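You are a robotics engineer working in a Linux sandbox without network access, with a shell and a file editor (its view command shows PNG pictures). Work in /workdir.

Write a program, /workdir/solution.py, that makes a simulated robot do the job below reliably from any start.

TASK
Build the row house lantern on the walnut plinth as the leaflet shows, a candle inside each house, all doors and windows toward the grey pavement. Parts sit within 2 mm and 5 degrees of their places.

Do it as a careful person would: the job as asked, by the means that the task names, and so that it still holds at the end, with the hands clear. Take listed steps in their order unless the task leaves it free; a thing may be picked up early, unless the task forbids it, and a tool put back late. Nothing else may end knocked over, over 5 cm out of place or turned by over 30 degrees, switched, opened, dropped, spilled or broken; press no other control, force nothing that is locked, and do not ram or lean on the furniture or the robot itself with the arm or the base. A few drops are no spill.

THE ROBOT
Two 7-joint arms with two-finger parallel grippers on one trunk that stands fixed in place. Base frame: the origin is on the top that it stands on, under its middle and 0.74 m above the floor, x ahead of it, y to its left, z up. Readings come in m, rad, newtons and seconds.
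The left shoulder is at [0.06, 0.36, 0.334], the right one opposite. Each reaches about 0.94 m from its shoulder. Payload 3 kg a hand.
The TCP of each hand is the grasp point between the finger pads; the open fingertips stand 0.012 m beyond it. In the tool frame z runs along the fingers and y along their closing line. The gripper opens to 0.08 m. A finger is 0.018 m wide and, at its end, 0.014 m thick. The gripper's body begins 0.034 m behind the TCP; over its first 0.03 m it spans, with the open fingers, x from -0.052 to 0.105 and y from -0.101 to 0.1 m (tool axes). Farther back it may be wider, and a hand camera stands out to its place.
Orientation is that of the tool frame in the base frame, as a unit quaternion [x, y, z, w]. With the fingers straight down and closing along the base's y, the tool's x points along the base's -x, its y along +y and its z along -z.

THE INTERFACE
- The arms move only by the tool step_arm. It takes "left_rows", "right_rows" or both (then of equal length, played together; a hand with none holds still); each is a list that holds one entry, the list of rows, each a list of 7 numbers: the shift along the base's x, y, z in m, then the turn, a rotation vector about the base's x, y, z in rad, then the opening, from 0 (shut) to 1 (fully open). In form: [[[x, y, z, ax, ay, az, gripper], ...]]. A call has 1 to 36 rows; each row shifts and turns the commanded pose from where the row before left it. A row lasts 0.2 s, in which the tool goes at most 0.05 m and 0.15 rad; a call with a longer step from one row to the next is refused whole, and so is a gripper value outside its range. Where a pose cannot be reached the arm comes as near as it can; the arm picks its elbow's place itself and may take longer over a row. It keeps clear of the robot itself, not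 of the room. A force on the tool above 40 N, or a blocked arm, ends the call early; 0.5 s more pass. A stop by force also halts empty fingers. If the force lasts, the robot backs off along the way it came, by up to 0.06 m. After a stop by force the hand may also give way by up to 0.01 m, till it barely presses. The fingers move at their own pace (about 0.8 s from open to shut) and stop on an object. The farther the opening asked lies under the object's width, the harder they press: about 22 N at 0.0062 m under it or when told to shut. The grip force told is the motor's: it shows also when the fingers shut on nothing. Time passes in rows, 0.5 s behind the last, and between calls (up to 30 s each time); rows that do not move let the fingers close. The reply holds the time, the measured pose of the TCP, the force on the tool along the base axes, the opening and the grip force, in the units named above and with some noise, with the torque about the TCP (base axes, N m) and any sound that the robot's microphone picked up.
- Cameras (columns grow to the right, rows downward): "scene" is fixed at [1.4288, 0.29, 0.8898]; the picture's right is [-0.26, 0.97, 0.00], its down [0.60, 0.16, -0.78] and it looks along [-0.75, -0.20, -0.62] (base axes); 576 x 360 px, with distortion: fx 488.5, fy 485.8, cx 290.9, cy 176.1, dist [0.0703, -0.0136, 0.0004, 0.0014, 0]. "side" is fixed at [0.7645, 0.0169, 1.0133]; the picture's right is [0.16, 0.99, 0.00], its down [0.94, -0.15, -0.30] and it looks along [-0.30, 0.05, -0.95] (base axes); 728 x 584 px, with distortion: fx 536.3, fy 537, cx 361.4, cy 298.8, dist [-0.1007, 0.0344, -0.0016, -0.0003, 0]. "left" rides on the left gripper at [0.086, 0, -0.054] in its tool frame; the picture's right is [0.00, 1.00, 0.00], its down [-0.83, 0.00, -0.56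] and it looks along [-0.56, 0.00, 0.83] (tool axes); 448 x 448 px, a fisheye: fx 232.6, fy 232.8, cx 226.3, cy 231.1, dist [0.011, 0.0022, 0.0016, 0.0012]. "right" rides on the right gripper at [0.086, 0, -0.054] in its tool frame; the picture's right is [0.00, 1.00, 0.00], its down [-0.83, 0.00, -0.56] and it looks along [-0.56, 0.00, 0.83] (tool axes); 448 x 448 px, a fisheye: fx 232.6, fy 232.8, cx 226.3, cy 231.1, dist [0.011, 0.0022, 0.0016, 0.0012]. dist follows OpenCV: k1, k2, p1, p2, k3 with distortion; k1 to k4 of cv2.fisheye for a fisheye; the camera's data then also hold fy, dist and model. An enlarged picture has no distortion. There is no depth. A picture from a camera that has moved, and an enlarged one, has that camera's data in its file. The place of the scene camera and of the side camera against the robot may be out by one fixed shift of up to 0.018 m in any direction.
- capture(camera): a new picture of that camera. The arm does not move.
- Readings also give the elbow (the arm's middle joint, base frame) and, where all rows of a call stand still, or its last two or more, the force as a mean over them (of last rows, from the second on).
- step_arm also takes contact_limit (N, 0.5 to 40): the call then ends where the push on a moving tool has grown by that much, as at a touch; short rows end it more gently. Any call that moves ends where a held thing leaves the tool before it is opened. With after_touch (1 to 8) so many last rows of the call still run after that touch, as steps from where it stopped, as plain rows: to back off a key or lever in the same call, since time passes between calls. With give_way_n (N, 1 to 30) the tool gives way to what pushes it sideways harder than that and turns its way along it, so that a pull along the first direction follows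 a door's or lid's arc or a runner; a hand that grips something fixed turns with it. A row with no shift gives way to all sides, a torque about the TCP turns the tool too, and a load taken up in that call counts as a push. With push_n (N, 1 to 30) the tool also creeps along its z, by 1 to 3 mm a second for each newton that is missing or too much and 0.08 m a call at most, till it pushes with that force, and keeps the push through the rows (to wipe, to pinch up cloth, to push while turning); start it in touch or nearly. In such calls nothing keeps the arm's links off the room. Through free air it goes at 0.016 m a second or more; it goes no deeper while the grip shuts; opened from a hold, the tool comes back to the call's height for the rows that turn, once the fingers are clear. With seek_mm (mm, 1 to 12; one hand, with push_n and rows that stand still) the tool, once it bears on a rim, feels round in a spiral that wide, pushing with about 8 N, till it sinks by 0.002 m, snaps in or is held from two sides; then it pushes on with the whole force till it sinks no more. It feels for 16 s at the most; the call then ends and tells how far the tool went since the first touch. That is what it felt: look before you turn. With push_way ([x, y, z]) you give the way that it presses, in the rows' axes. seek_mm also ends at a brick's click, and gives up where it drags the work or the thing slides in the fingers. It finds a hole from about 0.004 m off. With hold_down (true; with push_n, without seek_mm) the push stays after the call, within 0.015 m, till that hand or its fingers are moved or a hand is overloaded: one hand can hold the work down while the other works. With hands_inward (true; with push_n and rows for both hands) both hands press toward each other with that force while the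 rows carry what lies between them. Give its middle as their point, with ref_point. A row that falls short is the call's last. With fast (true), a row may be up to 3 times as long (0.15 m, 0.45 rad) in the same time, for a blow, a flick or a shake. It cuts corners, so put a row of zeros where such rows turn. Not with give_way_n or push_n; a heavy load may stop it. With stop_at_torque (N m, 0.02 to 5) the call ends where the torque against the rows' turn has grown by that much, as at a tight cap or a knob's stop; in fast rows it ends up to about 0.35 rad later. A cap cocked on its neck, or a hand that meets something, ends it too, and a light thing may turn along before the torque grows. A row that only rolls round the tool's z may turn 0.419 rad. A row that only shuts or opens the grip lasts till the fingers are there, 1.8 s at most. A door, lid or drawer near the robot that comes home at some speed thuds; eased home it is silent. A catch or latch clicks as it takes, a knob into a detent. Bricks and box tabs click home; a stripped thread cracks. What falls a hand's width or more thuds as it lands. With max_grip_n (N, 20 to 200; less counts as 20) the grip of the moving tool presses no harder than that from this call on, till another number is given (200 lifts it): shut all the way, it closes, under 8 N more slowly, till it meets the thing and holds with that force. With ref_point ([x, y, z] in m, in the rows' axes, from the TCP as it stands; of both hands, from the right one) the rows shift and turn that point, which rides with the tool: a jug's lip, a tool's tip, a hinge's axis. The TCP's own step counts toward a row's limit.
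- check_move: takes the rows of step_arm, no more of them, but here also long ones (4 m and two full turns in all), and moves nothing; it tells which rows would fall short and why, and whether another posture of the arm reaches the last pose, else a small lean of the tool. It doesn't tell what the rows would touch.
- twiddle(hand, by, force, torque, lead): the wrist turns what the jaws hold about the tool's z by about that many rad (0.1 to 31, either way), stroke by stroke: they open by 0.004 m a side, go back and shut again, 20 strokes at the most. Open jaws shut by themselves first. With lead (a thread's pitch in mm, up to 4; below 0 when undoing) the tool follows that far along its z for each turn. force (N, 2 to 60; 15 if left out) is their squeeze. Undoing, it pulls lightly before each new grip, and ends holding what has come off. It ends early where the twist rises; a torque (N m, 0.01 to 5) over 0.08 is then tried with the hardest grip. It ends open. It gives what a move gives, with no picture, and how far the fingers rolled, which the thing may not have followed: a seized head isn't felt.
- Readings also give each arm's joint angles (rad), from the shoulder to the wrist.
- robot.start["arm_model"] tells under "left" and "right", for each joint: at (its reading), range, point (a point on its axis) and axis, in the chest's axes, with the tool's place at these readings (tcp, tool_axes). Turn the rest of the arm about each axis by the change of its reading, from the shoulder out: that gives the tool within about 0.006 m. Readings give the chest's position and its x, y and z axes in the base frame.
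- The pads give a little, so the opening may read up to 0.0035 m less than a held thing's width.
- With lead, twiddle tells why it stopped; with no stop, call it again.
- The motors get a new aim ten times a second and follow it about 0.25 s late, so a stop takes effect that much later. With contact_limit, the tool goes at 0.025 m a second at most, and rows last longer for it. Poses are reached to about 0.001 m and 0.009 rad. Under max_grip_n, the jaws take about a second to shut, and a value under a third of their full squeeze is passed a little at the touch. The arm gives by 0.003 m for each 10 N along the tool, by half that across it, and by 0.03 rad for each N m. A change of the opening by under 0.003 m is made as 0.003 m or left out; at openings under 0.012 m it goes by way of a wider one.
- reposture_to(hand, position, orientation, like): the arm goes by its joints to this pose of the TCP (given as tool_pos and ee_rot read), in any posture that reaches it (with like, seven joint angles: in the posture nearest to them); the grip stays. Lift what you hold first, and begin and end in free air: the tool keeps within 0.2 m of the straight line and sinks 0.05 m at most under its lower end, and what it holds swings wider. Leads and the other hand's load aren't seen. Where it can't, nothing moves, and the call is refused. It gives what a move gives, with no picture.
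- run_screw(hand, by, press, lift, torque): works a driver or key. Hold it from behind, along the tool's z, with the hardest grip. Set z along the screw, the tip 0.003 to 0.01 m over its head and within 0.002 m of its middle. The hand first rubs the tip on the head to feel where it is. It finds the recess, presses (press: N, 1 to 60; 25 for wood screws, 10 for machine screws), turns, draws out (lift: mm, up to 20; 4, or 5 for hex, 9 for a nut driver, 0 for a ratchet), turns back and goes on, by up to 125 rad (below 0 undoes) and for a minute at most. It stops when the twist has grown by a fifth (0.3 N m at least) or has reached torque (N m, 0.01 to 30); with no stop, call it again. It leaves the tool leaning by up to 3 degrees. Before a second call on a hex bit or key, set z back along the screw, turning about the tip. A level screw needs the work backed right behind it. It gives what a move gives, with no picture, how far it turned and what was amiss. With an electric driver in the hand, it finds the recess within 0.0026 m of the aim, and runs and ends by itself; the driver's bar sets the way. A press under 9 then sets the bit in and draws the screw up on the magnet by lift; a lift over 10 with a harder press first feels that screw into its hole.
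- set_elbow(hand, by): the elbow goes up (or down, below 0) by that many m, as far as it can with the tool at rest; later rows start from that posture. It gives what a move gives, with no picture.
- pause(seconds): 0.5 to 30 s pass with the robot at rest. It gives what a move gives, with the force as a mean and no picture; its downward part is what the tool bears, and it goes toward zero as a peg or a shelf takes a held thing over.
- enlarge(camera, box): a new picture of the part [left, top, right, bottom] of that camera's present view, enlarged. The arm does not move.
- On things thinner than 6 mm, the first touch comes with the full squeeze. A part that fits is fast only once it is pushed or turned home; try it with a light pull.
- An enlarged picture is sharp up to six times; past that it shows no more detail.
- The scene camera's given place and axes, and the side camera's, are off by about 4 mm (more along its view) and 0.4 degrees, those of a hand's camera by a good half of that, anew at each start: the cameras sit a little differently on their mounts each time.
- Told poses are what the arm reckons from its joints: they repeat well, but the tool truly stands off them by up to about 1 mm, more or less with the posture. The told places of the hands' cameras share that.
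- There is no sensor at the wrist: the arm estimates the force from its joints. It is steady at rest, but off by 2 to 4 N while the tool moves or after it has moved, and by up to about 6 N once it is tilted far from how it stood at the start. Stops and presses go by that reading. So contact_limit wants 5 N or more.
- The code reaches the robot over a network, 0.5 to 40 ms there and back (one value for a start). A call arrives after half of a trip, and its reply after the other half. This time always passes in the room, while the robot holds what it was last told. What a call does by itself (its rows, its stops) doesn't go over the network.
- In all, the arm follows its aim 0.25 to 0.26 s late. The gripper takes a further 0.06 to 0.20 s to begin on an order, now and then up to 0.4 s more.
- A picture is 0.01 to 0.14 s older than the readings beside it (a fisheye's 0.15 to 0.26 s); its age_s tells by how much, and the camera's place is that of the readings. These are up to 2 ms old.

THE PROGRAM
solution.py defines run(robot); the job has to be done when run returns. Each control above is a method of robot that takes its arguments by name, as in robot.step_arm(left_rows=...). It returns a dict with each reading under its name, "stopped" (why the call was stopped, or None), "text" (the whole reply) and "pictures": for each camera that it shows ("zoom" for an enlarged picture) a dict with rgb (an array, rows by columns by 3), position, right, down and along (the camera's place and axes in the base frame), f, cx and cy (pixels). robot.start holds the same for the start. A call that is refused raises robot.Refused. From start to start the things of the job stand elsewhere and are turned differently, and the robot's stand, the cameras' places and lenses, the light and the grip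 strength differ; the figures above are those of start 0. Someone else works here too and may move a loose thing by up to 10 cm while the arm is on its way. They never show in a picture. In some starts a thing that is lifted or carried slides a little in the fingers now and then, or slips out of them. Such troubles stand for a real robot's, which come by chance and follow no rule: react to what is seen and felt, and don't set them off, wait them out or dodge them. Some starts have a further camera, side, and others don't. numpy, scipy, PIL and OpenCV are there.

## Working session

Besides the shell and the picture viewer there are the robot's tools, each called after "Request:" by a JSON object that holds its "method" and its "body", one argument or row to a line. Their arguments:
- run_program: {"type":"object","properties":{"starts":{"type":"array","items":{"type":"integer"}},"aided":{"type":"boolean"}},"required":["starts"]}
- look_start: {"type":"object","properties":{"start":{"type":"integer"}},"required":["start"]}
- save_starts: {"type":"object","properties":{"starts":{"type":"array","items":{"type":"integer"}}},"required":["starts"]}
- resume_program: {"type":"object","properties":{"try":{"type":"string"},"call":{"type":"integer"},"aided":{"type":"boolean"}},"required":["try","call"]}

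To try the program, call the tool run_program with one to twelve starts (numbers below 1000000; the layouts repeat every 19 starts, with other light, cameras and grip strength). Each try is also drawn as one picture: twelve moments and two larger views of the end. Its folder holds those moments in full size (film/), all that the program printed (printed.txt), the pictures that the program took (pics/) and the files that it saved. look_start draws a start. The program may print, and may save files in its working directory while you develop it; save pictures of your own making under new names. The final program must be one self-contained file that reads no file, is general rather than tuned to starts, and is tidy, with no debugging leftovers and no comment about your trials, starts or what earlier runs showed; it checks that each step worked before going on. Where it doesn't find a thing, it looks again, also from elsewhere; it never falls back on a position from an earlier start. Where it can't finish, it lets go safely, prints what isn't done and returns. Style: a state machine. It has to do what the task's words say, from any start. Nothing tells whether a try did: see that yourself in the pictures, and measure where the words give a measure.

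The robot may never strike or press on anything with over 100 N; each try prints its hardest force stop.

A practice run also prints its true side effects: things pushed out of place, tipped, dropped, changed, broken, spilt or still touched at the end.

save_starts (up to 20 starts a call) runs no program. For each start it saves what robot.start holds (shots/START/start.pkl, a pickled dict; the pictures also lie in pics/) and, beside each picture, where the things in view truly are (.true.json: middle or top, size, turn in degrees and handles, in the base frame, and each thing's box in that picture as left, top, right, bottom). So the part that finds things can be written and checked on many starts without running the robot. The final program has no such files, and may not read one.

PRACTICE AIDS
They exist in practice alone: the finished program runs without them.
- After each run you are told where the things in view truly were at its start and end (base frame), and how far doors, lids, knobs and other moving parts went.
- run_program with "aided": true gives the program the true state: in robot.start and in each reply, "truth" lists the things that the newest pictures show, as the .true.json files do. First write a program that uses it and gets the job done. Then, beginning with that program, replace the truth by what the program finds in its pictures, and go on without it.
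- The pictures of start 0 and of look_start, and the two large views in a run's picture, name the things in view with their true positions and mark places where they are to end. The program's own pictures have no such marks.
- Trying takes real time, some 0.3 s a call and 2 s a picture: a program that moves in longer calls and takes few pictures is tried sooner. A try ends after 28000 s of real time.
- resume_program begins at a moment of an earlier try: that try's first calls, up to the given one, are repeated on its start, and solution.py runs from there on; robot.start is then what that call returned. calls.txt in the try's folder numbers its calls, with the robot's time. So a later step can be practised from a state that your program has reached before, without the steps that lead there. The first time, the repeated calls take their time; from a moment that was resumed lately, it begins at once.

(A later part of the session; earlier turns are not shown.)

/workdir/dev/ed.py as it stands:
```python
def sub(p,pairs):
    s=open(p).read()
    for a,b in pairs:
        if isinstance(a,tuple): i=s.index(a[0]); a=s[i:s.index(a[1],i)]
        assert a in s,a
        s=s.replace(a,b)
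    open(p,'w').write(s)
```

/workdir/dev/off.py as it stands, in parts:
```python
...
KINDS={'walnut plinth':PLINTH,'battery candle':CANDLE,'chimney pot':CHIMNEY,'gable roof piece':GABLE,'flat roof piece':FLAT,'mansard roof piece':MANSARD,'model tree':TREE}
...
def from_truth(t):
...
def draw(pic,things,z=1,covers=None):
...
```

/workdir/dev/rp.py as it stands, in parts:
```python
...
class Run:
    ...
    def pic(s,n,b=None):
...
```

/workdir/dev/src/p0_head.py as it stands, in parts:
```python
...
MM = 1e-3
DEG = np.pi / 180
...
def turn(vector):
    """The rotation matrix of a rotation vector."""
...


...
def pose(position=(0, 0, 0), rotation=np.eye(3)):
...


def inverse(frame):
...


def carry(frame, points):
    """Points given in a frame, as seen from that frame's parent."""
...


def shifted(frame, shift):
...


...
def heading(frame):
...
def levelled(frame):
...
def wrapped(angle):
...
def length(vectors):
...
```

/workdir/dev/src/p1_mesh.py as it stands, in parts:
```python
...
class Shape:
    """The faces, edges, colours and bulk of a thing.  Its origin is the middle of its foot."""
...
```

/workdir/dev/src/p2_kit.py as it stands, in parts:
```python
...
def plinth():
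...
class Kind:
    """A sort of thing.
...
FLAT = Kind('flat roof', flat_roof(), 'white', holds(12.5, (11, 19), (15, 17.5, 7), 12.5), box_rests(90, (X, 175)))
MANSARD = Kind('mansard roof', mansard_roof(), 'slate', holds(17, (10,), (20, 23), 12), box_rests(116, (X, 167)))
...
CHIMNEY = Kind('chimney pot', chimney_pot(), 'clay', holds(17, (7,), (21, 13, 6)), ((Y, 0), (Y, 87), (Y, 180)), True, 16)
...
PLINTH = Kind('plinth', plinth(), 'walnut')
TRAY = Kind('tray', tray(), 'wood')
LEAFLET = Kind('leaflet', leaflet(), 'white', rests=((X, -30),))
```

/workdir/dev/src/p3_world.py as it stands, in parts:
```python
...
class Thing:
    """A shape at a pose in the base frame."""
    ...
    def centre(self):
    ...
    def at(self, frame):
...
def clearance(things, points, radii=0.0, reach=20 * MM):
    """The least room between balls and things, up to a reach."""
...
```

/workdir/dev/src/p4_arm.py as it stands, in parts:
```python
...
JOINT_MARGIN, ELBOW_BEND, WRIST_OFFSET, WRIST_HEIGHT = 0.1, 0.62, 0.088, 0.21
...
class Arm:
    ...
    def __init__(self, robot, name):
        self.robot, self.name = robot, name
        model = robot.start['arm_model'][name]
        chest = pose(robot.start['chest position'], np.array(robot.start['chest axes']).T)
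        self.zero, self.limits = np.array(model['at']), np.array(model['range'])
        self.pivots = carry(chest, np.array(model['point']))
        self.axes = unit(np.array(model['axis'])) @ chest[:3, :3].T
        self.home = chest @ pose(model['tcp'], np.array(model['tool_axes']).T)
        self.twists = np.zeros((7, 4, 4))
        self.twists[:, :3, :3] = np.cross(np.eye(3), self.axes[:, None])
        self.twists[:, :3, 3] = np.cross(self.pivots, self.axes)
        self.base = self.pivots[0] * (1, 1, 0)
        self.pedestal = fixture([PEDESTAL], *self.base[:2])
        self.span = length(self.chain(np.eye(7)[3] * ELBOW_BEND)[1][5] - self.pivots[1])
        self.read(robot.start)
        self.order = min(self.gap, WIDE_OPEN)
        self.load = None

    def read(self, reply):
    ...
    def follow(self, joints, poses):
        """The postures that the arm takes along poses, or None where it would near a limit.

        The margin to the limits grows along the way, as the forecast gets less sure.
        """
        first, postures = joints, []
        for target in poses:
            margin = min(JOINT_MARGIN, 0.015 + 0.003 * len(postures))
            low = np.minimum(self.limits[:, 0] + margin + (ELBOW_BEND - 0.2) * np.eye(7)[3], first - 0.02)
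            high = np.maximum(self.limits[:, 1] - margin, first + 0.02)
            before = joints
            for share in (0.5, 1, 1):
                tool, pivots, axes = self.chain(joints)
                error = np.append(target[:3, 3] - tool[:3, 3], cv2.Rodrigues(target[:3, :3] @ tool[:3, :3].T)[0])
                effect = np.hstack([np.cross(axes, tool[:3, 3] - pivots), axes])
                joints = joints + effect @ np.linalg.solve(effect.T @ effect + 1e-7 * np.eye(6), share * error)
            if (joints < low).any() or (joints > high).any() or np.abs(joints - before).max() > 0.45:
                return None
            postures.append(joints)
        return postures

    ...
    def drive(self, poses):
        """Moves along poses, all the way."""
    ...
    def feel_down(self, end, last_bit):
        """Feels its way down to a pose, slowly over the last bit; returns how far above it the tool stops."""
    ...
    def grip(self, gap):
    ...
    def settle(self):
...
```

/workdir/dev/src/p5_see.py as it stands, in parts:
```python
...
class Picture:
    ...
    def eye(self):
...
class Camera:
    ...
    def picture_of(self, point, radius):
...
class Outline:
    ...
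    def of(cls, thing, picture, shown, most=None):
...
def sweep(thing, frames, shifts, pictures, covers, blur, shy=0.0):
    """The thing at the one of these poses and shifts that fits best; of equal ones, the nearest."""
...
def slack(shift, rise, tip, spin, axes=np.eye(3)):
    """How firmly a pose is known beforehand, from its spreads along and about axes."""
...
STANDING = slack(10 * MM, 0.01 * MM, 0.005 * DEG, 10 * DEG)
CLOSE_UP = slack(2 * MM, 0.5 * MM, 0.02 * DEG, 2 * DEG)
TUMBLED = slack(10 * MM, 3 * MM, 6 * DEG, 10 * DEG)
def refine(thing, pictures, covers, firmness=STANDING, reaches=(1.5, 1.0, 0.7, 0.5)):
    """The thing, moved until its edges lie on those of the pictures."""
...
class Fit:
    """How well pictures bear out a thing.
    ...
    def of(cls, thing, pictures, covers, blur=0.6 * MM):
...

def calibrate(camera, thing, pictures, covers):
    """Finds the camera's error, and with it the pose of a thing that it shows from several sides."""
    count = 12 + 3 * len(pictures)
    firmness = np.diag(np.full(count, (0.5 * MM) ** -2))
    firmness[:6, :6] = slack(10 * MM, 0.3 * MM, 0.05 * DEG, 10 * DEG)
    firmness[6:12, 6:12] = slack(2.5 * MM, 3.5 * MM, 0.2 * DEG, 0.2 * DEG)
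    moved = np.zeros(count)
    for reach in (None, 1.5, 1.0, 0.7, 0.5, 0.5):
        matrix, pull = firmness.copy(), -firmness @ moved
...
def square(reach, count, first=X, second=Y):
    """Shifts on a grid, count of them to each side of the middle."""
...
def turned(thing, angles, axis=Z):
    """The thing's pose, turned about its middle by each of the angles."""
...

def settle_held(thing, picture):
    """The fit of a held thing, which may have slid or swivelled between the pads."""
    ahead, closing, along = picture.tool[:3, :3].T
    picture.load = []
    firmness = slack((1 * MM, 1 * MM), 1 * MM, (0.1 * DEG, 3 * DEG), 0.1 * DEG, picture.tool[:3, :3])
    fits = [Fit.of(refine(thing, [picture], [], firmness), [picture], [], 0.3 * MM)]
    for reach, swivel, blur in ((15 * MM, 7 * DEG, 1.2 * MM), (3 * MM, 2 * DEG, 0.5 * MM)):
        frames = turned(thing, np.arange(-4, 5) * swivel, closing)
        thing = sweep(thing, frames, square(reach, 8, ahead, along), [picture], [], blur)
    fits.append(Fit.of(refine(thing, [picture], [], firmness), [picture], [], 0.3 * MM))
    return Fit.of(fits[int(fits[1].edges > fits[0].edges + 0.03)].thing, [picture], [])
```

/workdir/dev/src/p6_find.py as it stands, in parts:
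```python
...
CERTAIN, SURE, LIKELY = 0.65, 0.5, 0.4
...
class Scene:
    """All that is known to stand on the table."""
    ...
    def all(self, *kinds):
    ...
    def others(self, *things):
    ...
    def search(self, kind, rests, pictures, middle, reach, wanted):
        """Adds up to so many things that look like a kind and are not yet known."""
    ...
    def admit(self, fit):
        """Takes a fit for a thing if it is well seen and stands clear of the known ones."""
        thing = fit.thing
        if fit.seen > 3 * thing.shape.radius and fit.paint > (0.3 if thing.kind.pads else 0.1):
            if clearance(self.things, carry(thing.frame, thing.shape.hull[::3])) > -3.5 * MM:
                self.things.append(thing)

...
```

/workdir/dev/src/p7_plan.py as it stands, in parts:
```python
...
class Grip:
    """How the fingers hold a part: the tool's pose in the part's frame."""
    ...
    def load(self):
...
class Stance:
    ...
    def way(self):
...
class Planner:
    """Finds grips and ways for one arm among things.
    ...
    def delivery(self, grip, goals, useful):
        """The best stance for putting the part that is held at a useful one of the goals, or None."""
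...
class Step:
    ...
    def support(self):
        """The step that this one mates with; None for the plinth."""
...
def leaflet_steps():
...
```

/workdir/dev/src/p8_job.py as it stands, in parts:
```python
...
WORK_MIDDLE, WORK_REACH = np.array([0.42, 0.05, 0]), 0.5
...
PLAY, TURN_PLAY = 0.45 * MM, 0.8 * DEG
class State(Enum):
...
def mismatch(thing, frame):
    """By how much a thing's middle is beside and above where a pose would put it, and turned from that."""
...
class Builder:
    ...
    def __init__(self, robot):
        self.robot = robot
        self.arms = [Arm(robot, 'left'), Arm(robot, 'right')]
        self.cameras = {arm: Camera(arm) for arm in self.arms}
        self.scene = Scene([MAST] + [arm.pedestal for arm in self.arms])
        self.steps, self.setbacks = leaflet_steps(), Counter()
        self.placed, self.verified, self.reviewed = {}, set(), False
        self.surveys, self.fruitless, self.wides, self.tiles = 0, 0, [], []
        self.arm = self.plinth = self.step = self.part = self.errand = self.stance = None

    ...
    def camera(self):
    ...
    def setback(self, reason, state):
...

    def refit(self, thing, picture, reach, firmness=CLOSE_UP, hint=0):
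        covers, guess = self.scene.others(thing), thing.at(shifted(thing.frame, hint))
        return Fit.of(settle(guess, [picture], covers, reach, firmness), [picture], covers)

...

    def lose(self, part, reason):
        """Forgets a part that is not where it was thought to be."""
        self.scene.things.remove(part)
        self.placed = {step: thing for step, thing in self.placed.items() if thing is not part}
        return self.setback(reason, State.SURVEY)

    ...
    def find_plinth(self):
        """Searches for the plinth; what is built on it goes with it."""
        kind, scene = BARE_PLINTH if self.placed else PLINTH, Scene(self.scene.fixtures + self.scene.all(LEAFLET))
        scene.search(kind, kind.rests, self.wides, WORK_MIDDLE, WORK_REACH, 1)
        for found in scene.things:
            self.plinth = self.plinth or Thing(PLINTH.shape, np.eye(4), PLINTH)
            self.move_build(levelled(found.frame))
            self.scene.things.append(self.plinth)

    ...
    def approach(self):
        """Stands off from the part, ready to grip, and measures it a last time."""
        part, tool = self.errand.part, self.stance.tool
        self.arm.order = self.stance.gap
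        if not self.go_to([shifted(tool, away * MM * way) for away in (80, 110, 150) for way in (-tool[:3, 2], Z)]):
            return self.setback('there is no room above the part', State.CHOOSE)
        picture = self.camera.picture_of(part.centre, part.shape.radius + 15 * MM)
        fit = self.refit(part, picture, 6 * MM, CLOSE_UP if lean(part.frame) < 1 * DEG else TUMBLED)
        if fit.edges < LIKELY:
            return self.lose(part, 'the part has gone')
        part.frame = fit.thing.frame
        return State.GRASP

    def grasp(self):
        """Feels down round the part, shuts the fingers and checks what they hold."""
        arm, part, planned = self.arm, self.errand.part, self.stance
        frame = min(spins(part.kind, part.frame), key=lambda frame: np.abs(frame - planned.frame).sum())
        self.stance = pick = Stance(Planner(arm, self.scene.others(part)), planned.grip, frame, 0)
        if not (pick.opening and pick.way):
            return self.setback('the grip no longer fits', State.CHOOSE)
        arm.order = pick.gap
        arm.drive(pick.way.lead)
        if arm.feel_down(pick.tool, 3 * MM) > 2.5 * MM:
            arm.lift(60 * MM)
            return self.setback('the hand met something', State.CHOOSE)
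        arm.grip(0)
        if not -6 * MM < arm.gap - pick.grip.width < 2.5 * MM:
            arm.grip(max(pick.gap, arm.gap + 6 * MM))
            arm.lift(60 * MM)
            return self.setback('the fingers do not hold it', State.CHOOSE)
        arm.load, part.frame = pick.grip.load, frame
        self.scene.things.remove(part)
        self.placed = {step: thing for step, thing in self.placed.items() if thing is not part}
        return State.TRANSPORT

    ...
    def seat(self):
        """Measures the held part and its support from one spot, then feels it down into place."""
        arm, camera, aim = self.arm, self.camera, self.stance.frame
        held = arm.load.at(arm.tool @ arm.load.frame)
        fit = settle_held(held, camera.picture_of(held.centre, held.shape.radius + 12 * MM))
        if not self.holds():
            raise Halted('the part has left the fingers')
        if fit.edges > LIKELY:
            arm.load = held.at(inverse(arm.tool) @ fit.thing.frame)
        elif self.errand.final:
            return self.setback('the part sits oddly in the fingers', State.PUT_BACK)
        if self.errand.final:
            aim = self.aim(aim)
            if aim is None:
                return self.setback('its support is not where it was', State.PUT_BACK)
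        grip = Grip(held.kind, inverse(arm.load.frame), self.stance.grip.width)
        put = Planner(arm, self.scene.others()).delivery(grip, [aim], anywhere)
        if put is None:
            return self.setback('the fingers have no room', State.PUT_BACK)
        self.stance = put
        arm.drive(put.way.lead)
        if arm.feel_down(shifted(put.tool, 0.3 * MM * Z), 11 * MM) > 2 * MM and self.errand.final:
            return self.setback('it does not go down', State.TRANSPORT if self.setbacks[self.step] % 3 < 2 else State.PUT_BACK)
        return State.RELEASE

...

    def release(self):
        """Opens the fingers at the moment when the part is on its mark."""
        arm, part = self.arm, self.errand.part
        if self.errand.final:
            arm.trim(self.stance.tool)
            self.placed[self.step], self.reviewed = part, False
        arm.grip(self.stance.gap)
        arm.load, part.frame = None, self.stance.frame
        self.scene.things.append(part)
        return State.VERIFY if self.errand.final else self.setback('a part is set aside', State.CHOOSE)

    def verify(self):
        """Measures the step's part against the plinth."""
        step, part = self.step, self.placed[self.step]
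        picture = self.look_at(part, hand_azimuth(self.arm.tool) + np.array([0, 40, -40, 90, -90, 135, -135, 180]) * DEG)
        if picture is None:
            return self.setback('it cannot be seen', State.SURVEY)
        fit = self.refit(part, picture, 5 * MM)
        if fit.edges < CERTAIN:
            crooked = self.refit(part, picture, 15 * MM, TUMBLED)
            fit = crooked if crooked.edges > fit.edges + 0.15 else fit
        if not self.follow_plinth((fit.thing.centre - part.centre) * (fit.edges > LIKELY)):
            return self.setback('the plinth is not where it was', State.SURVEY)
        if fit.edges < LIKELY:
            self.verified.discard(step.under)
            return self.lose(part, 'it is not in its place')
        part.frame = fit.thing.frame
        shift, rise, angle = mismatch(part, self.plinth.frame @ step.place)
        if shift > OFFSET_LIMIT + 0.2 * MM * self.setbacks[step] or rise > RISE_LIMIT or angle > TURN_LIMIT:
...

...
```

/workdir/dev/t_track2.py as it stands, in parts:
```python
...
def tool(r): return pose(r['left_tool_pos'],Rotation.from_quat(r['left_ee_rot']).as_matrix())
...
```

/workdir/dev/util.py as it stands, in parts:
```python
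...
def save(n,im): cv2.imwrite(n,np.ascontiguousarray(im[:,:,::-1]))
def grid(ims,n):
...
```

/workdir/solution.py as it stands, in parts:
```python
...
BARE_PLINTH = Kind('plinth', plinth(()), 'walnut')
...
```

```bash
cd /workdir/dev; python3 - <<'E'
from ed import sub
sub('src/p4_arm.py',[
(" + (ELBOW_BEND - 0.2) * np.eye(7)[3], first",", first"),
("        self.pivots = carry(chest","        self.limits[3, 0] = ELBOW_BEND - JOINT_MARGIN\n        self.pivots = carry(chest"),
])
sub('src/p6_find.py',[
("""            if clearance(self.things, carry(thing.frame, thing.shape.hull[::3])) > -3.5 * MM:
""","""            solids = [other for other in self.things if other.kind is not TRAY or not thing.kind.pads]
            if clearance(solids, carry(thing.frame, thing.shape.hull[::3])) > -3.5 * MM:
""")])
sub('src/p5_see.py',[
(("    fits = [Fit.of(refine(thing, [picture], [], firmness), [picture], [], 0.3 * MM)]","\n\n\nZZZ") if 0 else
"""    fits = [Fit.of(refine(thing, [picture], [], firmness), [picture], [], 0.3 * MM)]
    for reach, swivel, blur in ((15 * MM, 7 * DEG, 1.2 * MM), (3 * MM, 2 * DEG, 0.5 * MM)):
        frames = turned(thing, np.arange(-4, 5) * swivel, closing)
        thing = sweep(thing, frames, square(reach, 8, ahead, along), [picture], [], blur)
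    fits.append(Fit.of(refine(thing, [picture], [], firmness), [picture], [], 0.3 * MM))
    return Fit.of(fits[int(fits[1].edges > fits[0].edges + 0.03)].thing, [picture], [])
""",
"""    guesses = [thing]
    for frame in turned(thing, np.arange(-4, 5) * 7 * DEG, closing):
        guess = sweep(thing.at(frame), [frame], square(15 * MM, 8, ahead, along), [picture], [], 1.2 * MM)
        frames = turned(guess, np.arange(-2, 3) * 2 * DEG, closing)
        guesses.append(sweep(guess, frames, square(3 * MM, 8, ahead, along), [picture], [], 0.5 * MM))
    unmoved, *fits = (Fit.of(refine(guess, [picture], [], firmness), [picture], [], 0.3 * MM) for guess in guesses)
    best = max(fits, key=lambda fit: fit.evidence)
    return Fit.of((best if best.evidence > unmoved.evidence + 0.03 * unmoved.seen else unmoved).thing, [picture], [])
""")])
sub('src/p8_job.py',[
(("    def refit(self, thing","    def lose("),
'''    def refit(self, thing, picture, reach, firmness=CLOSE_UP):
        covers = self.scene.others(thing)
        return Fit.of(settle(thing, [picture], covers, reach, firmness), [picture], covers)

    def build(self, without=None):
        """The plinth and the parts on it as one kind of thing, and those parts."""
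        parts = [thing for thing in [self.plinth, *self.placed.values()] if thing is not without]
        lofts = [(carry(inverse(self.plinth.frame) @ part.frame, rings), paints)
                 for part in parts for rings, paints in part.shape.lofts]
        return Kind('build', Shape(lofts, 3 * MM), PLINTH.paint), parts

    def move_build(self, frame):
        """Puts the plinth level at a pose, and with it all that is built on it."""
        change = levelled(frame) @ inverse(self.plinth.frame)
        for thing in self.placed.values():
            thing.frame = change @ thing.frame
        self.plinth.frame = levelled(frame)

    def follow_build(self, picture, without=None):
        """Measures the build in a picture; tells whether it is there."""
        kind, parts = self.build(without)
        covers = self.scene.others(*parts)
        fit = Fit.of(settle(Thing(kind.shape, self.plinth.frame, kind), [picture], covers, 4 * MM, CLOSE_UP), [picture], covers)
        if fit.edges > LIKELY:
            self.move_build(fit.thing.frame)
        return fit.edges > LIKELY

'''),
(("        kind, scene = BARE_PLINTH","    def calibrate("),
'''        kind, scene = self.build()[0], Scene(self.scene.fixtures + self.scene.all(LEAFLET))
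        scene.search(kind, kind.rests, self.wides, WORK_MIDDLE, WORK_REACH, 1)
        for found in scene.things:
            self.move_build(found.frame)
            self.scene.things.append(self.plinth)

'''),
("        self.arm = self.plinth = self.step","        self.plinth, self.seatings = Thing(PLINTH.shape, np.eye(4), PLINTH), 0\n        self.arm = self.step"),
("        self.move_build(levelled(found.frame))\n        return State.TAKE","        self.move_build(found.frame)\n        return State.TAKE"),
("        arm.load, part.frame = pick.grip.load, frame\n","        arm.load, part.frame, self.seatings = pick.grip.load, frame, 0\n"),
(("        if self.errand.final:\n            aim = self.aim(aim)","    def release("),
'''        self.stance.grip = grip = Grip(held.kind, inverse(arm.load.frame), self.stance.grip.width)
        if self.errand.final:
            aim = self.aim(aim)
            if aim is None:
                return self.setback('its support is not where it was', State.PUT_BACK)
        self.seatings += 1
        again = State.TRANSPORT if self.seatings < 3 else State.PUT_BACK
        put = Planner(arm, self.scene.others()).delivery(grip, [aim], anywhere)
        if put is None:
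            return self.setback('there is no way down', again)
        self.stance = put
        arm.drive(put.way.lead)
        if not self.errand.final:
            arm.feel_down(shifted(put.tool, -15 * MM * Z), 25 * MM)
        elif arm.feel_down(shifted(put.tool, 0.3 * MM * Z), 11 * MM) > 2 * MM:
            return self.setback('it does not go down', again)
        return State.RELEASE

    def aim(self, planned):
        """Where to seat the part: on its support, and within the joint's play toward the plinth's grid; or None."""
        step, picture = self.step, self.camera.picture_of(planned[:3, 3], 70 * MM)
        if not self.follow_build(picture):
            return None
        fit = self.refit(self.placed[step.support] if step.support else self.plinth, picture, 0)
        if fit.edges < LIKELY:
            return None
        place = fit.thing.frame @ (inverse(step.support.place) if step.support else np.eye(4)) @ step.place
        if step.kind.spun:
            return pose(place[:3, 3], planned[:3, :3])
        due = self.plinth.frame @ step.place
        shift = np.clip(0.75 * (due - place)[:3, 3], -PLAY, PLAY) * (1, 1, 0)
        angle = heading(place) + np.clip(wrapped(heading(due) - heading(place)), -TURN_PLAY, TURN_PLAY)
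        return pose(place[:3, 3] + shift, turn(angle * Z))

'''),
(("        fit = self.refit(part, picture, 5 * MM)\n        if fit.edges < CERTAIN:","        part.frame = fit.thing.frame\n        shift, rise"),
'''        if not self.follow_build(self.camera.picture_of((part.centre + self.plinth.centre) / 2, 0.13), part):
            return self.setback('the plinth is not where it was', State.SURVEY)
        fit = self.refit(part, picture, 4 * MM, STANDING)
        if fit.edges < CERTAIN:
            crooked = self.refit(part, picture, 15 * MM, TUMBLED)
            fit = crooked if crooked.edges > fit.edges + 0.15 else fit
        if fit.edges < LIKELY:
            self.verified.discard(step.under)
            return self.lose(part, 'it is not in its place')
'''),
])
E
sed -n '/def release/,/def put_back/p' src/p8_job.py
```

```text
    def release(self):
        """Opens the fingers at the moment when the part is on its mark."""
        arm, part = self.arm, self.errand.part
        if self.errand.final:
            arm.trim(self.stance.tool)
            self.placed[self.step], self.reviewed = part, False
        arm.grip(self.stance.gap)
        arm.load, part.frame = None, self.stance.frame
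        self.scene.things.append(part)
        return State.VERIFY if self.errand.final else self.setback('a part is set aside', State.CHOOSE)

    def verify(self):
        """Measures the step's part against the plinth."""
        step, part = self.step, self.placed[self.step]
        picture = self.look_at(part, hand_azimuth(self.arm.tool) + np.array([0, 40, -40, 90, -90, 135, -135, 180]) * DEG)
        if picture is None:
            return self.setback('it cannot be seen', State.SURVEY)
        if not self.follow_build(self.camera.picture_of((part.centre + self.plinth.centre) / 2, 0.13), part):
            return self.setback('the plinth is not where it was', State.SURVEY)
        fit = self.refit(part, picture, 4 * MM, STANDING)
        if fit.edges < CERTAIN:
            crooked = self.refit(part, picture, 15 * MM, TUMBLED)
            fit = crooked if crooked.edges > fit.edges + 0.15 else fit
        if fit.edges < LIKELY:
            self.verified.discard(step.under)
            return self.lose(part, 'it is not in its place')
        part.frame = fit.thing.frame
        shift, rise, angle = mismatch(part, self.plinth.frame @ step.place)
        if shift > OFFSET_LIMIT + 0.2 * MM * self.setbacks[step] or rise > RISE_LIMIT or angle > TURN_LIMIT:
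            self.part = part
            return self.setback(f'it is {shift / MM:.1f} mm and {angle / DEG:.1f} degrees off', State.PLAN)
        self.verified.add(step)
        return State.CHOOSE

    def put_back(self):
```

```bash
cd /workdir/dev; python3 - <<'E'
from ed import sub
sub('src/p8_job.py',[
("        fit = self.refit(part, picture, 4 * MM, STANDING)\n","        part.frame = due = self.plinth.frame @ step.place\n        fit = self.refit(part, picture, 4 * MM, STANDING)\n"),
("mismatch(part, self.plinth.frame @ step.place)\n        if shift >","mismatch(part, due)\n        if shift >")])
E
cat > t_ver.py <<'E'
from rp import *
def tr(b,thing,name=None):
    t=min([t for t in b.truth if KINDS[t['name']].name==thing.kind.name],key=lambda t:length(np.array(t['centre'])-thing.centre),default=None)
    return t and from_truth(t).frame
r=Run(sys.argv[1]); hi=int(sys.argv[2])
for i,s in enumerate(r.snaps[:-1]):
    ns=[n for n in r.files if s['n']<n<=r.snaps[i+1]['n']]
    if s['n']>hi: break
    t0=time.time()
    if s['state']=='verify' and len(ns)==2:
        b,p=r.pic(ns[0]); q=r.pic(ns[1],b)[1]; part=b.placed[b.step]
        ok=b.follow_build(q,part); part.frame=due=b.plinth.frame@b.step.place; f=b.refit(part,p,4*MM,STANDING)
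        e=(inverse(due)@f.thing.frame); T=tr(b,part); te=(f.thing.frame-T)[:2,3]-(b.plinth.frame-tr(b,b.plinth))[:2,3] if T is not None else np.zeros(2)
        print('V%d %-19s %s e%.2f off %s y%.1f relerr %s %.1fs'%(ns[0],part.kind.name,'' if ok else 'LOST',f.edges,(e[:2,3]*1e3).round(1),heading(e)/DEG*(not part.kind.spun),(te*1e3).round(1),time.time()-t0))
    if s['state']=='seat' and len(ns)==3 and len(sys.argv)>3:
        out=[]
        b,p=r.pic(ns[0]); held=b.arm.load.at(b.arm.tool@b.arm.load.frame); h=settle_held(held,p); T=tr(b,held)
        he=(h.thing.frame-T)[:2,3] if T is not None else np.zeros(2)
        for n in ns[1:]:
            b,p=r.pic(n); ok=b.follow_build(p); sup=b.placed[b.step.support] if b.step.support else b.plinth; f=b.refit(sup,p,0)
            out.append('%s e%.2f %s'%('' if ok else 'LOST',f.edges,(((f.thing.frame-tr(b,sup))[:2,3]-he)*1e3).round(1)))
        print('S%d %-19s h%.2f mv%.1f t%.1f'%(ns[0],held.kind.name,h.edges,length(h.thing.centre-held.centre)*1e3,mismatch(h.thing,held.frame)[2]/DEG),*out,'%.1fs'%(time.time()-t0))
E
export OMP_NUM_THREADS=1 OPENBLAS_NUM_THREADS=1; python3 t_ver.py 018_start6 800 S > /tmp/o1 & python3 t_ver.py 018_start12 770 S > /tmp/o2; wait; cat /tmp/o1 /tmp/o2
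```

```text
S162 candle              h0.65 mv0.5 t1.2  e0.86 [ 0.5 -0.3]  e0.63 [ 0.4 -0.3] 0.7s
V178 candle               e0.94 off [0.1 0.9] y0.0 relerr [ 0.4 -0.3] 0.3s
S198 candle              h0.65 mv0.6 t1.0  e0.86 [-0.3 -0.1]  e0.66 [-0.4 -0. ] 0.8s
V209 candle               e0.94 off [0.1 0.3] y0.0 relerr [-0.7  0.5] 0.2s
V246 candle               e0.92 off [0.  0.9] y-0.0 relerr [ 0.4 -0.4] 0.2s
V251 candle               e0.93 off [0.  0.2] y-0.0 relerr [-0.6  0.6] 0.2s
S275 candle              h0.65 mv0.6 t1.1  e0.93 [ 0.3 -1.1]  e0.69 [ 0.1 -1. ] 0.8s
V291 candle               e0.93 off [-0.7 -0.1] y0.0 relerr [-0.6  0.6] 0.2s
S323 red ground floor    h0.82 mv0.5 t0.1  e0.78 [ 0.3 -0.1]  e0.63 [ 0.3 -0. ] 0.7s
S358 teal ground floor   h0.73 mv1.0 t0.1  e0.87 [-0.4 -0. ]  e0.64 [-0.4 -0.1] 0.8s
V369 teal ground floor    e0.81 off [ 0.5 -0.2] y-0.3 relerr [-0.4  1.2] 0.3s
S389 yellow ground floor h0.68 mv1.3 t0.1  e0.93 [ 0.3 -1. ]  e0.75 [ 0.4 -0.9] 0.9s
V400 yellow ground floor  e0.82 off [-0.1 -0.1] y0.1 relerr [0.1 1.2] 0.3s
S420 red ground floor    h0.67 mv0.5 t0.1  e0.82 [-1.1  0.8]  e0.65 [-1.3  1.2] 0.9s
V431 red ground floor     e0.80 off [1.  0.2] y0.1 relerr [ 0.5 -0.2] 0.3s
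S452 red upper floor     h0.70 mv0.6 t0.5  e0.86 [-0.  -0.9]  e0.71 [-0.1 -1. ] 1.0s
V465 red upper floor      e0.75 off [-0.   0.4] y-0.3 relerr [-0.2  0.8] 0.3s
S485 teal upper floor    h0.72 mv0.8 t0.4  e0.84 [-0.2 -0.2]  e0.63 [-0.1 -0. ] 1.2s
V496 teal upper floor     e0.80 off [-0.6  0.1] y0.2 relerr [-0.3  0.1] 0.4s
S516 yellow upper floor  h0.68 mv0.7 t0.1  e0.88 [-0.7  0.1]  e0.75 [-0.6  0. ] 1.6s
V532 yellow upper floor   e0.75 off [0.4 0.4] y-0.2 relerr [0.5 0.4] 0.5s
S552 teal upper floor    h0.73 mv0.8 t0.7  e0.73 [-0.3 -0.3]  e0.50 [-0.5 -0.5] 1.6s
V568 teal upper floor     e0.64 off [ 0.6 -0.2] y-0.2 relerr [-0.5  0.3] 0.6s
S588 gable roof          h0.88 mv0.8 t2.1  e0.88 [-0.4  0.1]  e0.64 [-0.3  0.1] 1.7s
V600 gable roof           e0.82 off [1.4 0.2] y0.2 relerr [0.4 0.2] 0.5s
S616 gable roof          h0.84 mv1.1 t2.3  e0.85 [-0.5  0.6]  e0.71 [-0.5  0.6] 1.5s
V632 gable roof           e0.76 off [0.4 0.7] y0.2 relerr [0.3 0.1] 0.6s
S654 mansard roof        h0.69 mv0.9 t0.4  e0.85 [-0.2  0.8]  e0.69 [-0.2  0.9] 1.7s
V665 mansard roof         e0.78 off [0.4 0.5] y0.2 relerr [0.4 0.4] 0.6s
S685 flat roof           h0.68 mv0.5 t0.8  e0.84 [-0.2  0. ]  e0.68 [-0.1 -0.1] 1.8s
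V701 flat roof            e0.79 off [-0. -0.] y-0.1 relerr [0.6 0.6] 0.7s
S721 chimney pot         h0.67 mv0.3 t1.5  e0.88 [-0.4  0.7]  e0.78 [-0.1  0.6] 1.4s
V733 chimney pot          e0.81 off [1.2 0.6] y-0.0 relerr [0.1 0.3] 0.5s
S753 chimney pot         h0.73 mv0.8 t0.4  e0.92 [-0.6  0.2]  e0.84 [-0.6  0.2] 1.7s
V764 chimney pot          e0.83 off [0.5 0.5] y0.0 relerr [0.5 0.7] 0.6s
S780 chimney pot         h0.75 mv0.8 t0.7  e0.91 [-0.3  0.7]  e0.81 [-0.3  0.7] 1.5s
V792 chimney pot          e0.81 off [0.9 0.2] y0.0 relerr [0.5 0.2] 0.6s
S76 candle              h0.71 mv0.6 t1.1  e0.89 [0.4 0.5]  e0.71 [0.1 0.5] 0.7s
V91 candle               e0.95 off [-0.4 -0.6] y0.0 relerr [ 1.  -1.1] 0.2s
S111 candle              h0.72 mv0.5 t1.3  e0.94 [ 0.4 -0.5]  e0.73 [ 0.3 -0.4] 0.8s
V124 candle               e0.95 off [-0.7 -0.3] y0.0 relerr [ 0.3 -0. ] 0.2s
S144 candle              h0.61 mv0.8 t1.1  e0.94 [-0.2 -0.5]  e0.73 [-0.3 -0.4] 0.7s
V155 candle               e0.96 off [-0.8 -0.2] y0.0 relerr [ 0.6 -0.6] 0.2s
S176 red ground floor    h0.74 mv0.3 t0.3  e0.92 [-0.1  0.5]  e0.72 [-0.2  0.5] 0.7s
V192 red ground floor     e0.85 off [-0.2 -0.3] y-0.0 relerr [ 0.7 -1. ] 0.2s
S237 teal ground floor   h0.76 mv0.7 t0.4  e0.85 [-0.2  0.3]  e0.73 [-0.3  0.4] 1.0s
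V249 teal ground floor    e0.86 off [-0.3  0.3] y-0.1 relerr [ 0.6 -0.9] 0.3s
S269 yellow ground floor h0.72 mv0.4 t0.2  e0.94 [-0.5 -0.1]  e0.77 [-0.3 -0.1] 0.9s
V285 yellow ground floor  e0.87 off [0.4 0.6] y0.0 relerr [ 0.3 -0. ] 0.4s
S306 red upper floor     h0.70 mv0.9 t0.3  e0.88 [ 0.3 -0.5]  e0.78 [ 0.2 -0.6] 1.0s
V322 red upper floor      e0.81 off [-0.5  0.3] y-0.3 relerr [ 0.3 -0.6] 0.3s
S342 teal upper floor    h0.73 mv1.2 t0.1  e0.87 [-0.2 -0.2]  e0.68 [-0.1 -0.3] 1.1s
V358 teal upper floor     e0.87 off [0.2 0. ] y0.3 relerr [ 0.6 -0.3] 0.4s
S379 yellow upper floor  h0.71 mv0.7 t0.1  e0.92 [ 0.4 -0.4]  e0.71 [ 0.3 -0.3] 1.2s
S410 yellow upper floor  h0.72 mv0.8 t0.3  e0.92 [ 0.6 -0.4]  e0.74 [ 0.6 -0.4] 1.3s
V426 yellow upper floor   e0.85 off [0.5 0.6] y-0.0 relerr [ 0.3 -0. ] 0.4s
S446 teal upper floor    h0.77 mv0.5 t0.1  e0.78 [-0.3  0.3]  e0.55 [-0.3  0.2] 1.5s
V460 teal upper floor     e0.76 off [0.  0.2] y0.0 relerr [ 0.5 -0.6] 0.5s
S481 gable roof          h0.85 mv1.1 t3.3  e0.84 [-0.3  0.3]  e0.73 [-0.4  0.3] 1.4s
V492 gable roof           e0.81 off [-0.6  0.2] y0.0 relerr [ 0.5 -0.6] 0.5s
S514 mansard roof        h0.71 mv0.3 t0.3  e0.85 [0.4 0.1]  e0.75 [0.5 0.2] 1.6s
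V528 mansard roof         e0.81 off [0.5 0.8] y0.4 relerr [ 0.1 -0.1] 0.6s
S548 flat roof           h0.62 mv0.8 t0.1  e0.87 [-1.   0.8]  e0.79 [-1.   0.9] 2.0s
V560 flat roof            e0.86 off [-0.3  0.8] y0.0 relerr [ 0.1 -0.2] 0.7s
S580 chimney pot         h0.75 mv0.8 t0.6  e0.90 [0.2 0.3]  e0.85 [0.2 0.4] 1.7s
V596 chimney pot          e0.85 off [1.6 0.6] y-0.0 relerr [0.5 0. ] 0.7s
S612 chimney pot         h0.71 mv0.7 t0.1  e0.96 [-0.5  0.5]  e0.84 [-0.6  0.5] 1.5s
V627 chimney pot          e0.82 off [1.1 0.4] y0.0 relerr [-0.2  0.7] 0.7s
S647 chimney pot         h0.78 mv0.7 t0.2  e0.93 [-1.1  0.7]  e0.88 [-1.1  0.6] 1.7s
V663 chimney pot          e0.83 off [0.3 0.6] y0.0 relerr [ 0.4 -0.3] 0.6s
S683 tree                h0.64 mv0.6 t0.5  e0.84 [-0.5  0.3]  e0.74 [-0.6  0.3] 1.5s
V699 tree                 e0.79 off [ 0.5 -0.6] y-0.0 relerr [0. 0.] 0.7s
S719 tree                h0.78 mv0.5 t0.0  e0.94 [-0.8 -1.2]  e0.84 [-0.8 -0.9] 1.7s
S750 tree                h0.75 mv0.5 t0.0  e0.98 [-0.2 -0.7]  e0.82 [-0.2 -0.5] 1.6s
V762 tree                 e0.67 off [-0.3  0.2] y-0.0 relerr [0. 0.] 0.8s
V767 gable roof           e0.90 off [-0.3  0.2] y0.2 relerr [ 0.3 -0.4] 0.7s
V772 chimney pot          e0.86 off [0.7 1. ] y0.0 relerr [-0.4  0. ] 0.8s
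```

```bash
cd /workdir/dev; python3 - <<'E'
from rp import *
ims=[]
for name,n in (('018_start6',588),('018_start12',481)):
    r=Run(name); b,p=r.pic(n); held=b.arm.load.at(b.arm.tool@b.arm.load.frame); p.load=[]
    fm=slack((1*MM,1*MM),1*MM,(.01*DEG,.01*DEG),.01*DEG,p.tool[:3,:3]); t=refine(held,[p],[],fm)
    print(Fit.of(t,[p],[],.3*MM).edges,((t.frame-held.frame)[:3,3]@p.tool[:3,:3]*1e3).round(1),Fit.of(settle_held(held,p).thing,[p],[],.3*MM).edges)
    ims+=[draw(p,[t],1.6,[])]
save('/tmp/a.png',grid(ims,2))
E
```

```text
0.7067521409806122 [ 0.2 -0.5  0.2] 0.7473030798782416
0.6476701622225882 [-0.8  0.2 -0.1] 0.7053899029277831
```

View /tmp/a.png

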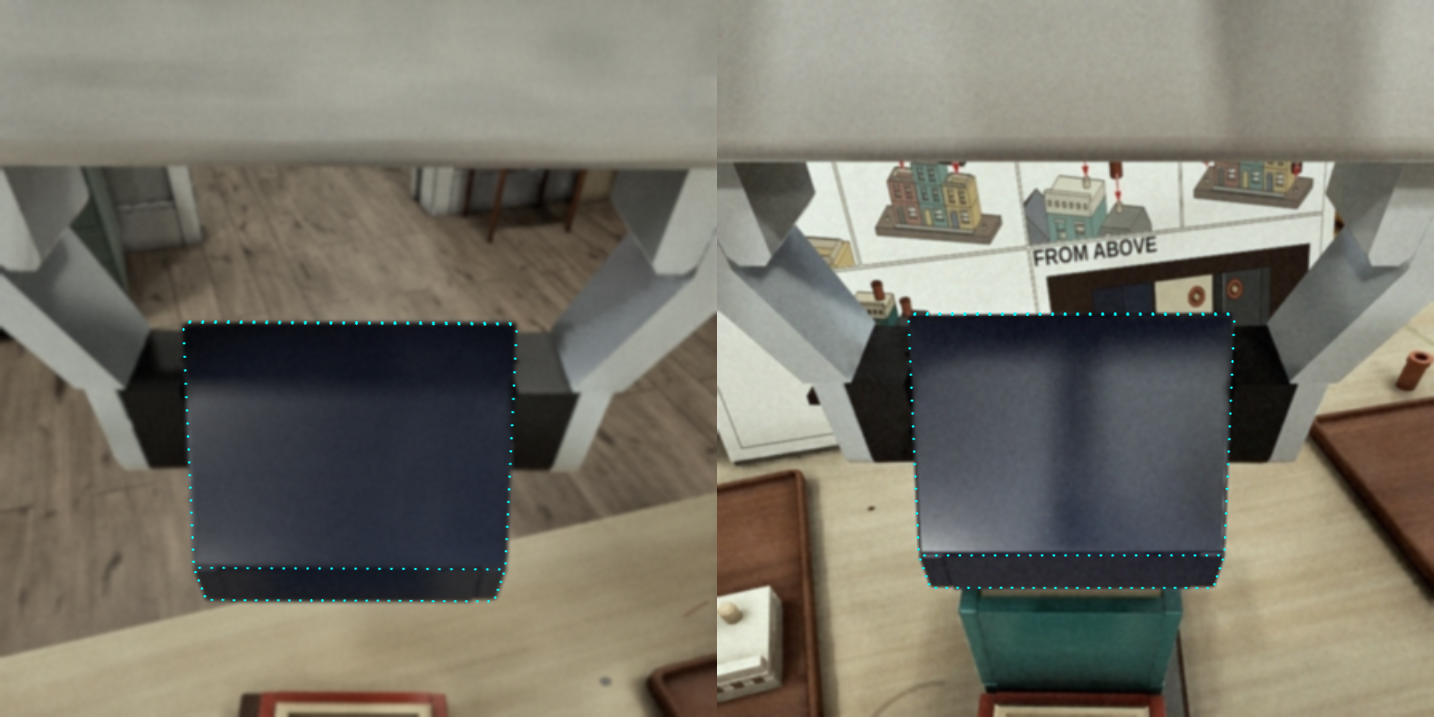

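```bash
cd /workdir/dev; python3 - <<'E'
s=open('src/p5_see.py').read()
i=s.index('def settle_held')
s=s[:i]+'''def settle_held(thing, picture):
    """The fit of a held thing, which may have slid between the pads or, less likely, swivelled."""
    ahead, closing, along = picture.tool[:3, :3].T
    picture.load = []

    def slid(frame, play):
        guess = sweep(thing.at(frame), [frame], square(15 * MM, 8, ahead, along), [picture], [], 1.2 * MM)
        frames = turned(guess, np.linspace(-1.3, 1.3, 5) * play, closing)
        return sweep(guess, frames, square(3 * MM, 8, ahead, along), [picture], [], 0.5 * MM, 0.02), play

    def rated(guess, play):
        firmness = slack(1 * MM, 1 * MM, (0.1 * DEG, play), 0.1 * DEG, picture.tool[:3, :3])
        fit = Fit.of(refine(guess, [picture], [], firmness), [picture], [], 0.3 * MM)
        return fit.evidence - fit.seen * play / (40 * DEG), fit.thing

    guesses = [(thing, 0.1 * DEG), slid(thing.frame, 0.3 * DEG)]
    guesses += [slid(frame, 3 * DEG) for frame in turned(thing, np.arange(-4, 5) * 7 * DEG, closing)]
    return Fit.of(max((rated(*guess) for guess in guesses), key=lambda pair: pair[0])[1], [picture], [])
'''
open('src/p5_see.py','w').write(s)
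E
cat > t_peg.py <<'E'
from rp import *
res={}
for name in sys.argv[1:]:
    r=Run(name)
    for i,s in enumerate(r.snaps[:-1]):
        ns=[n for n in r.files if s['n']<n<=r.snaps[i+1]['n']]
        if s['n']>760 or s['state'] not in('inspect','approach','verify','seat') or not ns: continue
        n=ns[1] if s['state']=='seat' and len(ns)>1 else ns[0]
        b,p=r.pic(n)
        if s['state']=='seat':
            if b.step.kind is not CHIMNEY or len(ns)<2: continue
            t=b.placed[b.step.support]
        elif b.step.kind in (FLAT,MANSARD): t=b.scene.all(b.step.kind)[0]
        else: continue
        L=t.shape.lofts; body=Thing(Shape(L[:1]+L[2:]),t.frame,t.kind); cov=b.scene.others(t)
        f=Fit.of(settle(body,[p],cov,4*MM,CLOSE_UP),[p],cov)
        if f.edges<.6: continue
        pg=refine(Thing(Shape(L[1:2],.7*MM),f.thing.frame,t.kind),[p],cov,slack(2*MM,.01*MM,.001*DEG,.001*DEG))
        d=(inverse(f.thing.frame)@pg.frame)[:2,3]*1e3; v=carry(inverse(t.frame),p.eye)
        print(t.kind.name,s['state'],d.round(1),'e%.2f'%Fit.of(pg,[p],cov,.3*MM).edges,'view az %.0f'%(np.arctan2(v[1],v[0])/DEG))
E
python3 t_peg.py 018_start6 018_start12 018_start15 | sort
```

```text
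flat roof approach [-0.1  0. ] e0.71 view az 1
flat roof approach [0.1 0.1] e0.75 view az -178
flat roof approach [0.1 0.2] e0.72 view az -179
flat roof inspect [ 0.  -0.1] e0.68 view az -89
flat roof inspect [ 0.1 -0.1] e0.64 view az -90
flat roof inspect [-0.  -0.1] e0.60 view az -89
flat roof seat [-0.1  0.1] e0.66 view az 164
flat roof seat [0.  0.1] e0.63 view az -145
flat roof verify [-0.1  0.1] e0.66 view az 1
flat roof verify [-0.1  0.2] e0.52 view az 47
flat roof verify [0.2 0.1] e0.60 view az -180
flat roof verify [0.2 0.2] e0.74 view az -179
mansard roof approach [ 0.7 -0. ] e0.62 view az 1
mansard roof approach [-0.4  0. ] e0.73 view az 1
mansard roof approach [0.4 0. ] e0.66 view az 1
mansard roof inspect [-0.1  0. ] e0.73 view az -60
mansard roof inspect [-0.1  0.1] e0.78 view az -60
mansard roof inspect [-0.1  0.2] e0.76 view az -60
mansard roof inspect [-0.4  0.1] e0.50 view az 0
mansard roof seat [-0.   0.1] e0.83 view az 50
mansard roof seat [-0.1 -0.1] e0.83 view az 50
mansard roof seat [-0.1 -0.1] e0.85 view az 49
mansard roof seat [0.  0.1] e0.87 view az 177
mansard roof seat [0.2 0.1] e0.76 view az -178
mansard roof seat [0.2 0.2] e0.74 view az 180
mansard roof verify [-0.1 -0.1] e0.49 view az 0
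mansard roof verify [-0.3  0.2] e0.71 view az 1
mansard roof verify [-0.3 -0.1] e0.63 view az 1
```

```bash
cd /workdir/dev; cat > fin.py <<'E'
from rp import *
def table(truth):
    P=from_truth([t for t in truth if t['name']=='walnut plinth'][0]).frame; P[2,3]=0; out=[]
    for st in leaflet_steps():
        c=[t for t in truth if KINDS.get(t['name']) is st.kind]
        if not c: continue
        goal=(P@st.place)[:3,3]; t=min(c,key=lambda t:length(np.array(t['centre'])-goal-st.kind.shape.centre[2]*Z))
        d=(np.array(t['centre'])-goal)@P[:3,:3]*1e3
        out.append('%s(%.1f %.1f z%.1f y%.0f)'%(''.join(w[0] for w in st.kind.name.split()),d[0],d[1],d[2],0 if st.kind.spun else wrapped(t['yaw']*DEG-heading(P))/DEG))
    return ' '.join(out)
if __name__=='__main__':
    for a in sys.argv[1:]:
        name,n=a.split(':'); print(name,table(Run(name).at(int(n)).truth))
E
python3 fin.py 018_start6:793 018_start12:700 018_start15:675; grep -A4 'held@' ../runs/018_start1[25]/printed.txt | grep -A3 -E 'mansard roof e|flat roof e' | grep -E 'roof|feel|trim' | cut -c27-120 | head -20
```

```text
018_start6 c(0.5 0.9 z15.6 y0) c(-0.3 0.8 z15.6 y0) c(-1.6 -0.2 z15.6 y0) rgf(0.0 0.0 z24.0 y0) tgf(-0.3 0.8 z24.0 y0) ygf(-0.2 0.3 z24.0 y0) ruf(0.5 0.9 z21.0 y0) tuf(0.1 -0.5 z21.0 y0) yuf(0.3 1.1 z21.0 y0) tuf(0.6 0.4 z21.0 y0) gr(0.5 0.9 z18.0 y0) mr(0.3 1.1 z18.0 y0) fr(0.6 0.4 z12.0 y0) cp(0.9 0.9 z11.0 y0) cp(0.9 0.8 z11.0 y0)
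018_start12 c(1.0 -0.7 z15.6 y0) c(-0.6 -0.0 z15.6 y0) c(0.1 0.4 z15.6 y0) rgf(0.1 -0.2 z24.0 y0) tgf(-0.1 0.8 z24.0 y1) ygf(0.6 1.3 z24.0 y1) ruf(0.1 -0.2 z21.0 y0) tuf(0.8 0.3 z21.0 y1) yuf(0.6 1.3 z21.0 y1) tuf(0.4 1.7 z21.0 y1) gr(0.1 -0.2 z18.0 y1) mr(1.4 0.8 z18.0 y0) fr(0.4 1.7 z12.0 y1) cp(0.3 1.0 z11.0 y0) cp(0.6 0.8 z11.0 y0)
018_start15 c(0.3 1.3 z15.6 y0) c(1.2 -0.1 z15.6 y0) c(-0.5 0.1 z15.6 y0) rgf(1.0 0.1 z24.0 y0) tgf(0.2 0.1 z24.0 y0) ygf(-0.5 0.1 z24.0 y0) ruf(0.0 0.3 z21.0 y0) tuf(-0.7 0.3 z21.0 y0) yuf(0.4 -0.1 z21.0 y0) tuf(0.2 0.1 z21.0 y0) gr(0.0 0.3 z18.0 y0) mr(0.7 0.9 z18.0 y0) fr(0.2 0.1 z12.0 y0) cp(0.2 0.3 z11.0 y0) cp(38.7 2.3 z-12.0 y0)
d.txt-    refit@581 mansard roof e0.91 p0.95 s225 moved [-0.3  1.4 -0. ] err 0.6 -1.0 y-0.2
d.txt-    feel 0.7 force [0.6 0.  0.2]
d.txt-    trim [-0.1  0.5  0.9]
d.txt-    refit@613 mansard roof e0.96 p0.84 s248 moved [-0.1  0.8  0.2] err 0.4 -0.8 y0.5
d.txt-    feel 0.7 force [-1.7 -2.   1.7]
d.txt-    trim [0.2 0.  0.9]
d.txt-    refit@648 flat roof e0.93 p0.90 s374 moved [ 0.8 -0.4 -0.3] err 0.3 -0.3 y0.4
d.txt-    feel 0.4 force [-0.3 -3.1  1.3]
d.txt-    refit@633 mansard roof e0.89 p0.98 s424 moved [ 1.2 -0.6 -0.5] err 0.6 -1.4 y-0.0
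d.txt-    feel 0.5 force [ 0.1 -0.2  0.6]
d.txt-    trim [-0.2 -0.4  0.8]
d.txt-    refit@665 mansard roof e0.89 p0.98 s427 moved [ 0.2  0.  -0.5] err 0.5 -1.4 y0.0
d.txt-    feel 0.0 force [0.9 3.  2.3]
d.txt-    trim [-0.2 -0.2  0.3]
d.txt-    refit@743 mansard roof e0.90 p0.98 s424 moved [ 0.2 -0.8 -0.6] err 1.2 -1.8 y0.0
d.txt-    feel 0.6 force [-0.5  1.7  1.2]
d.txt-    trim [-0.4  0.2  1. ]
```

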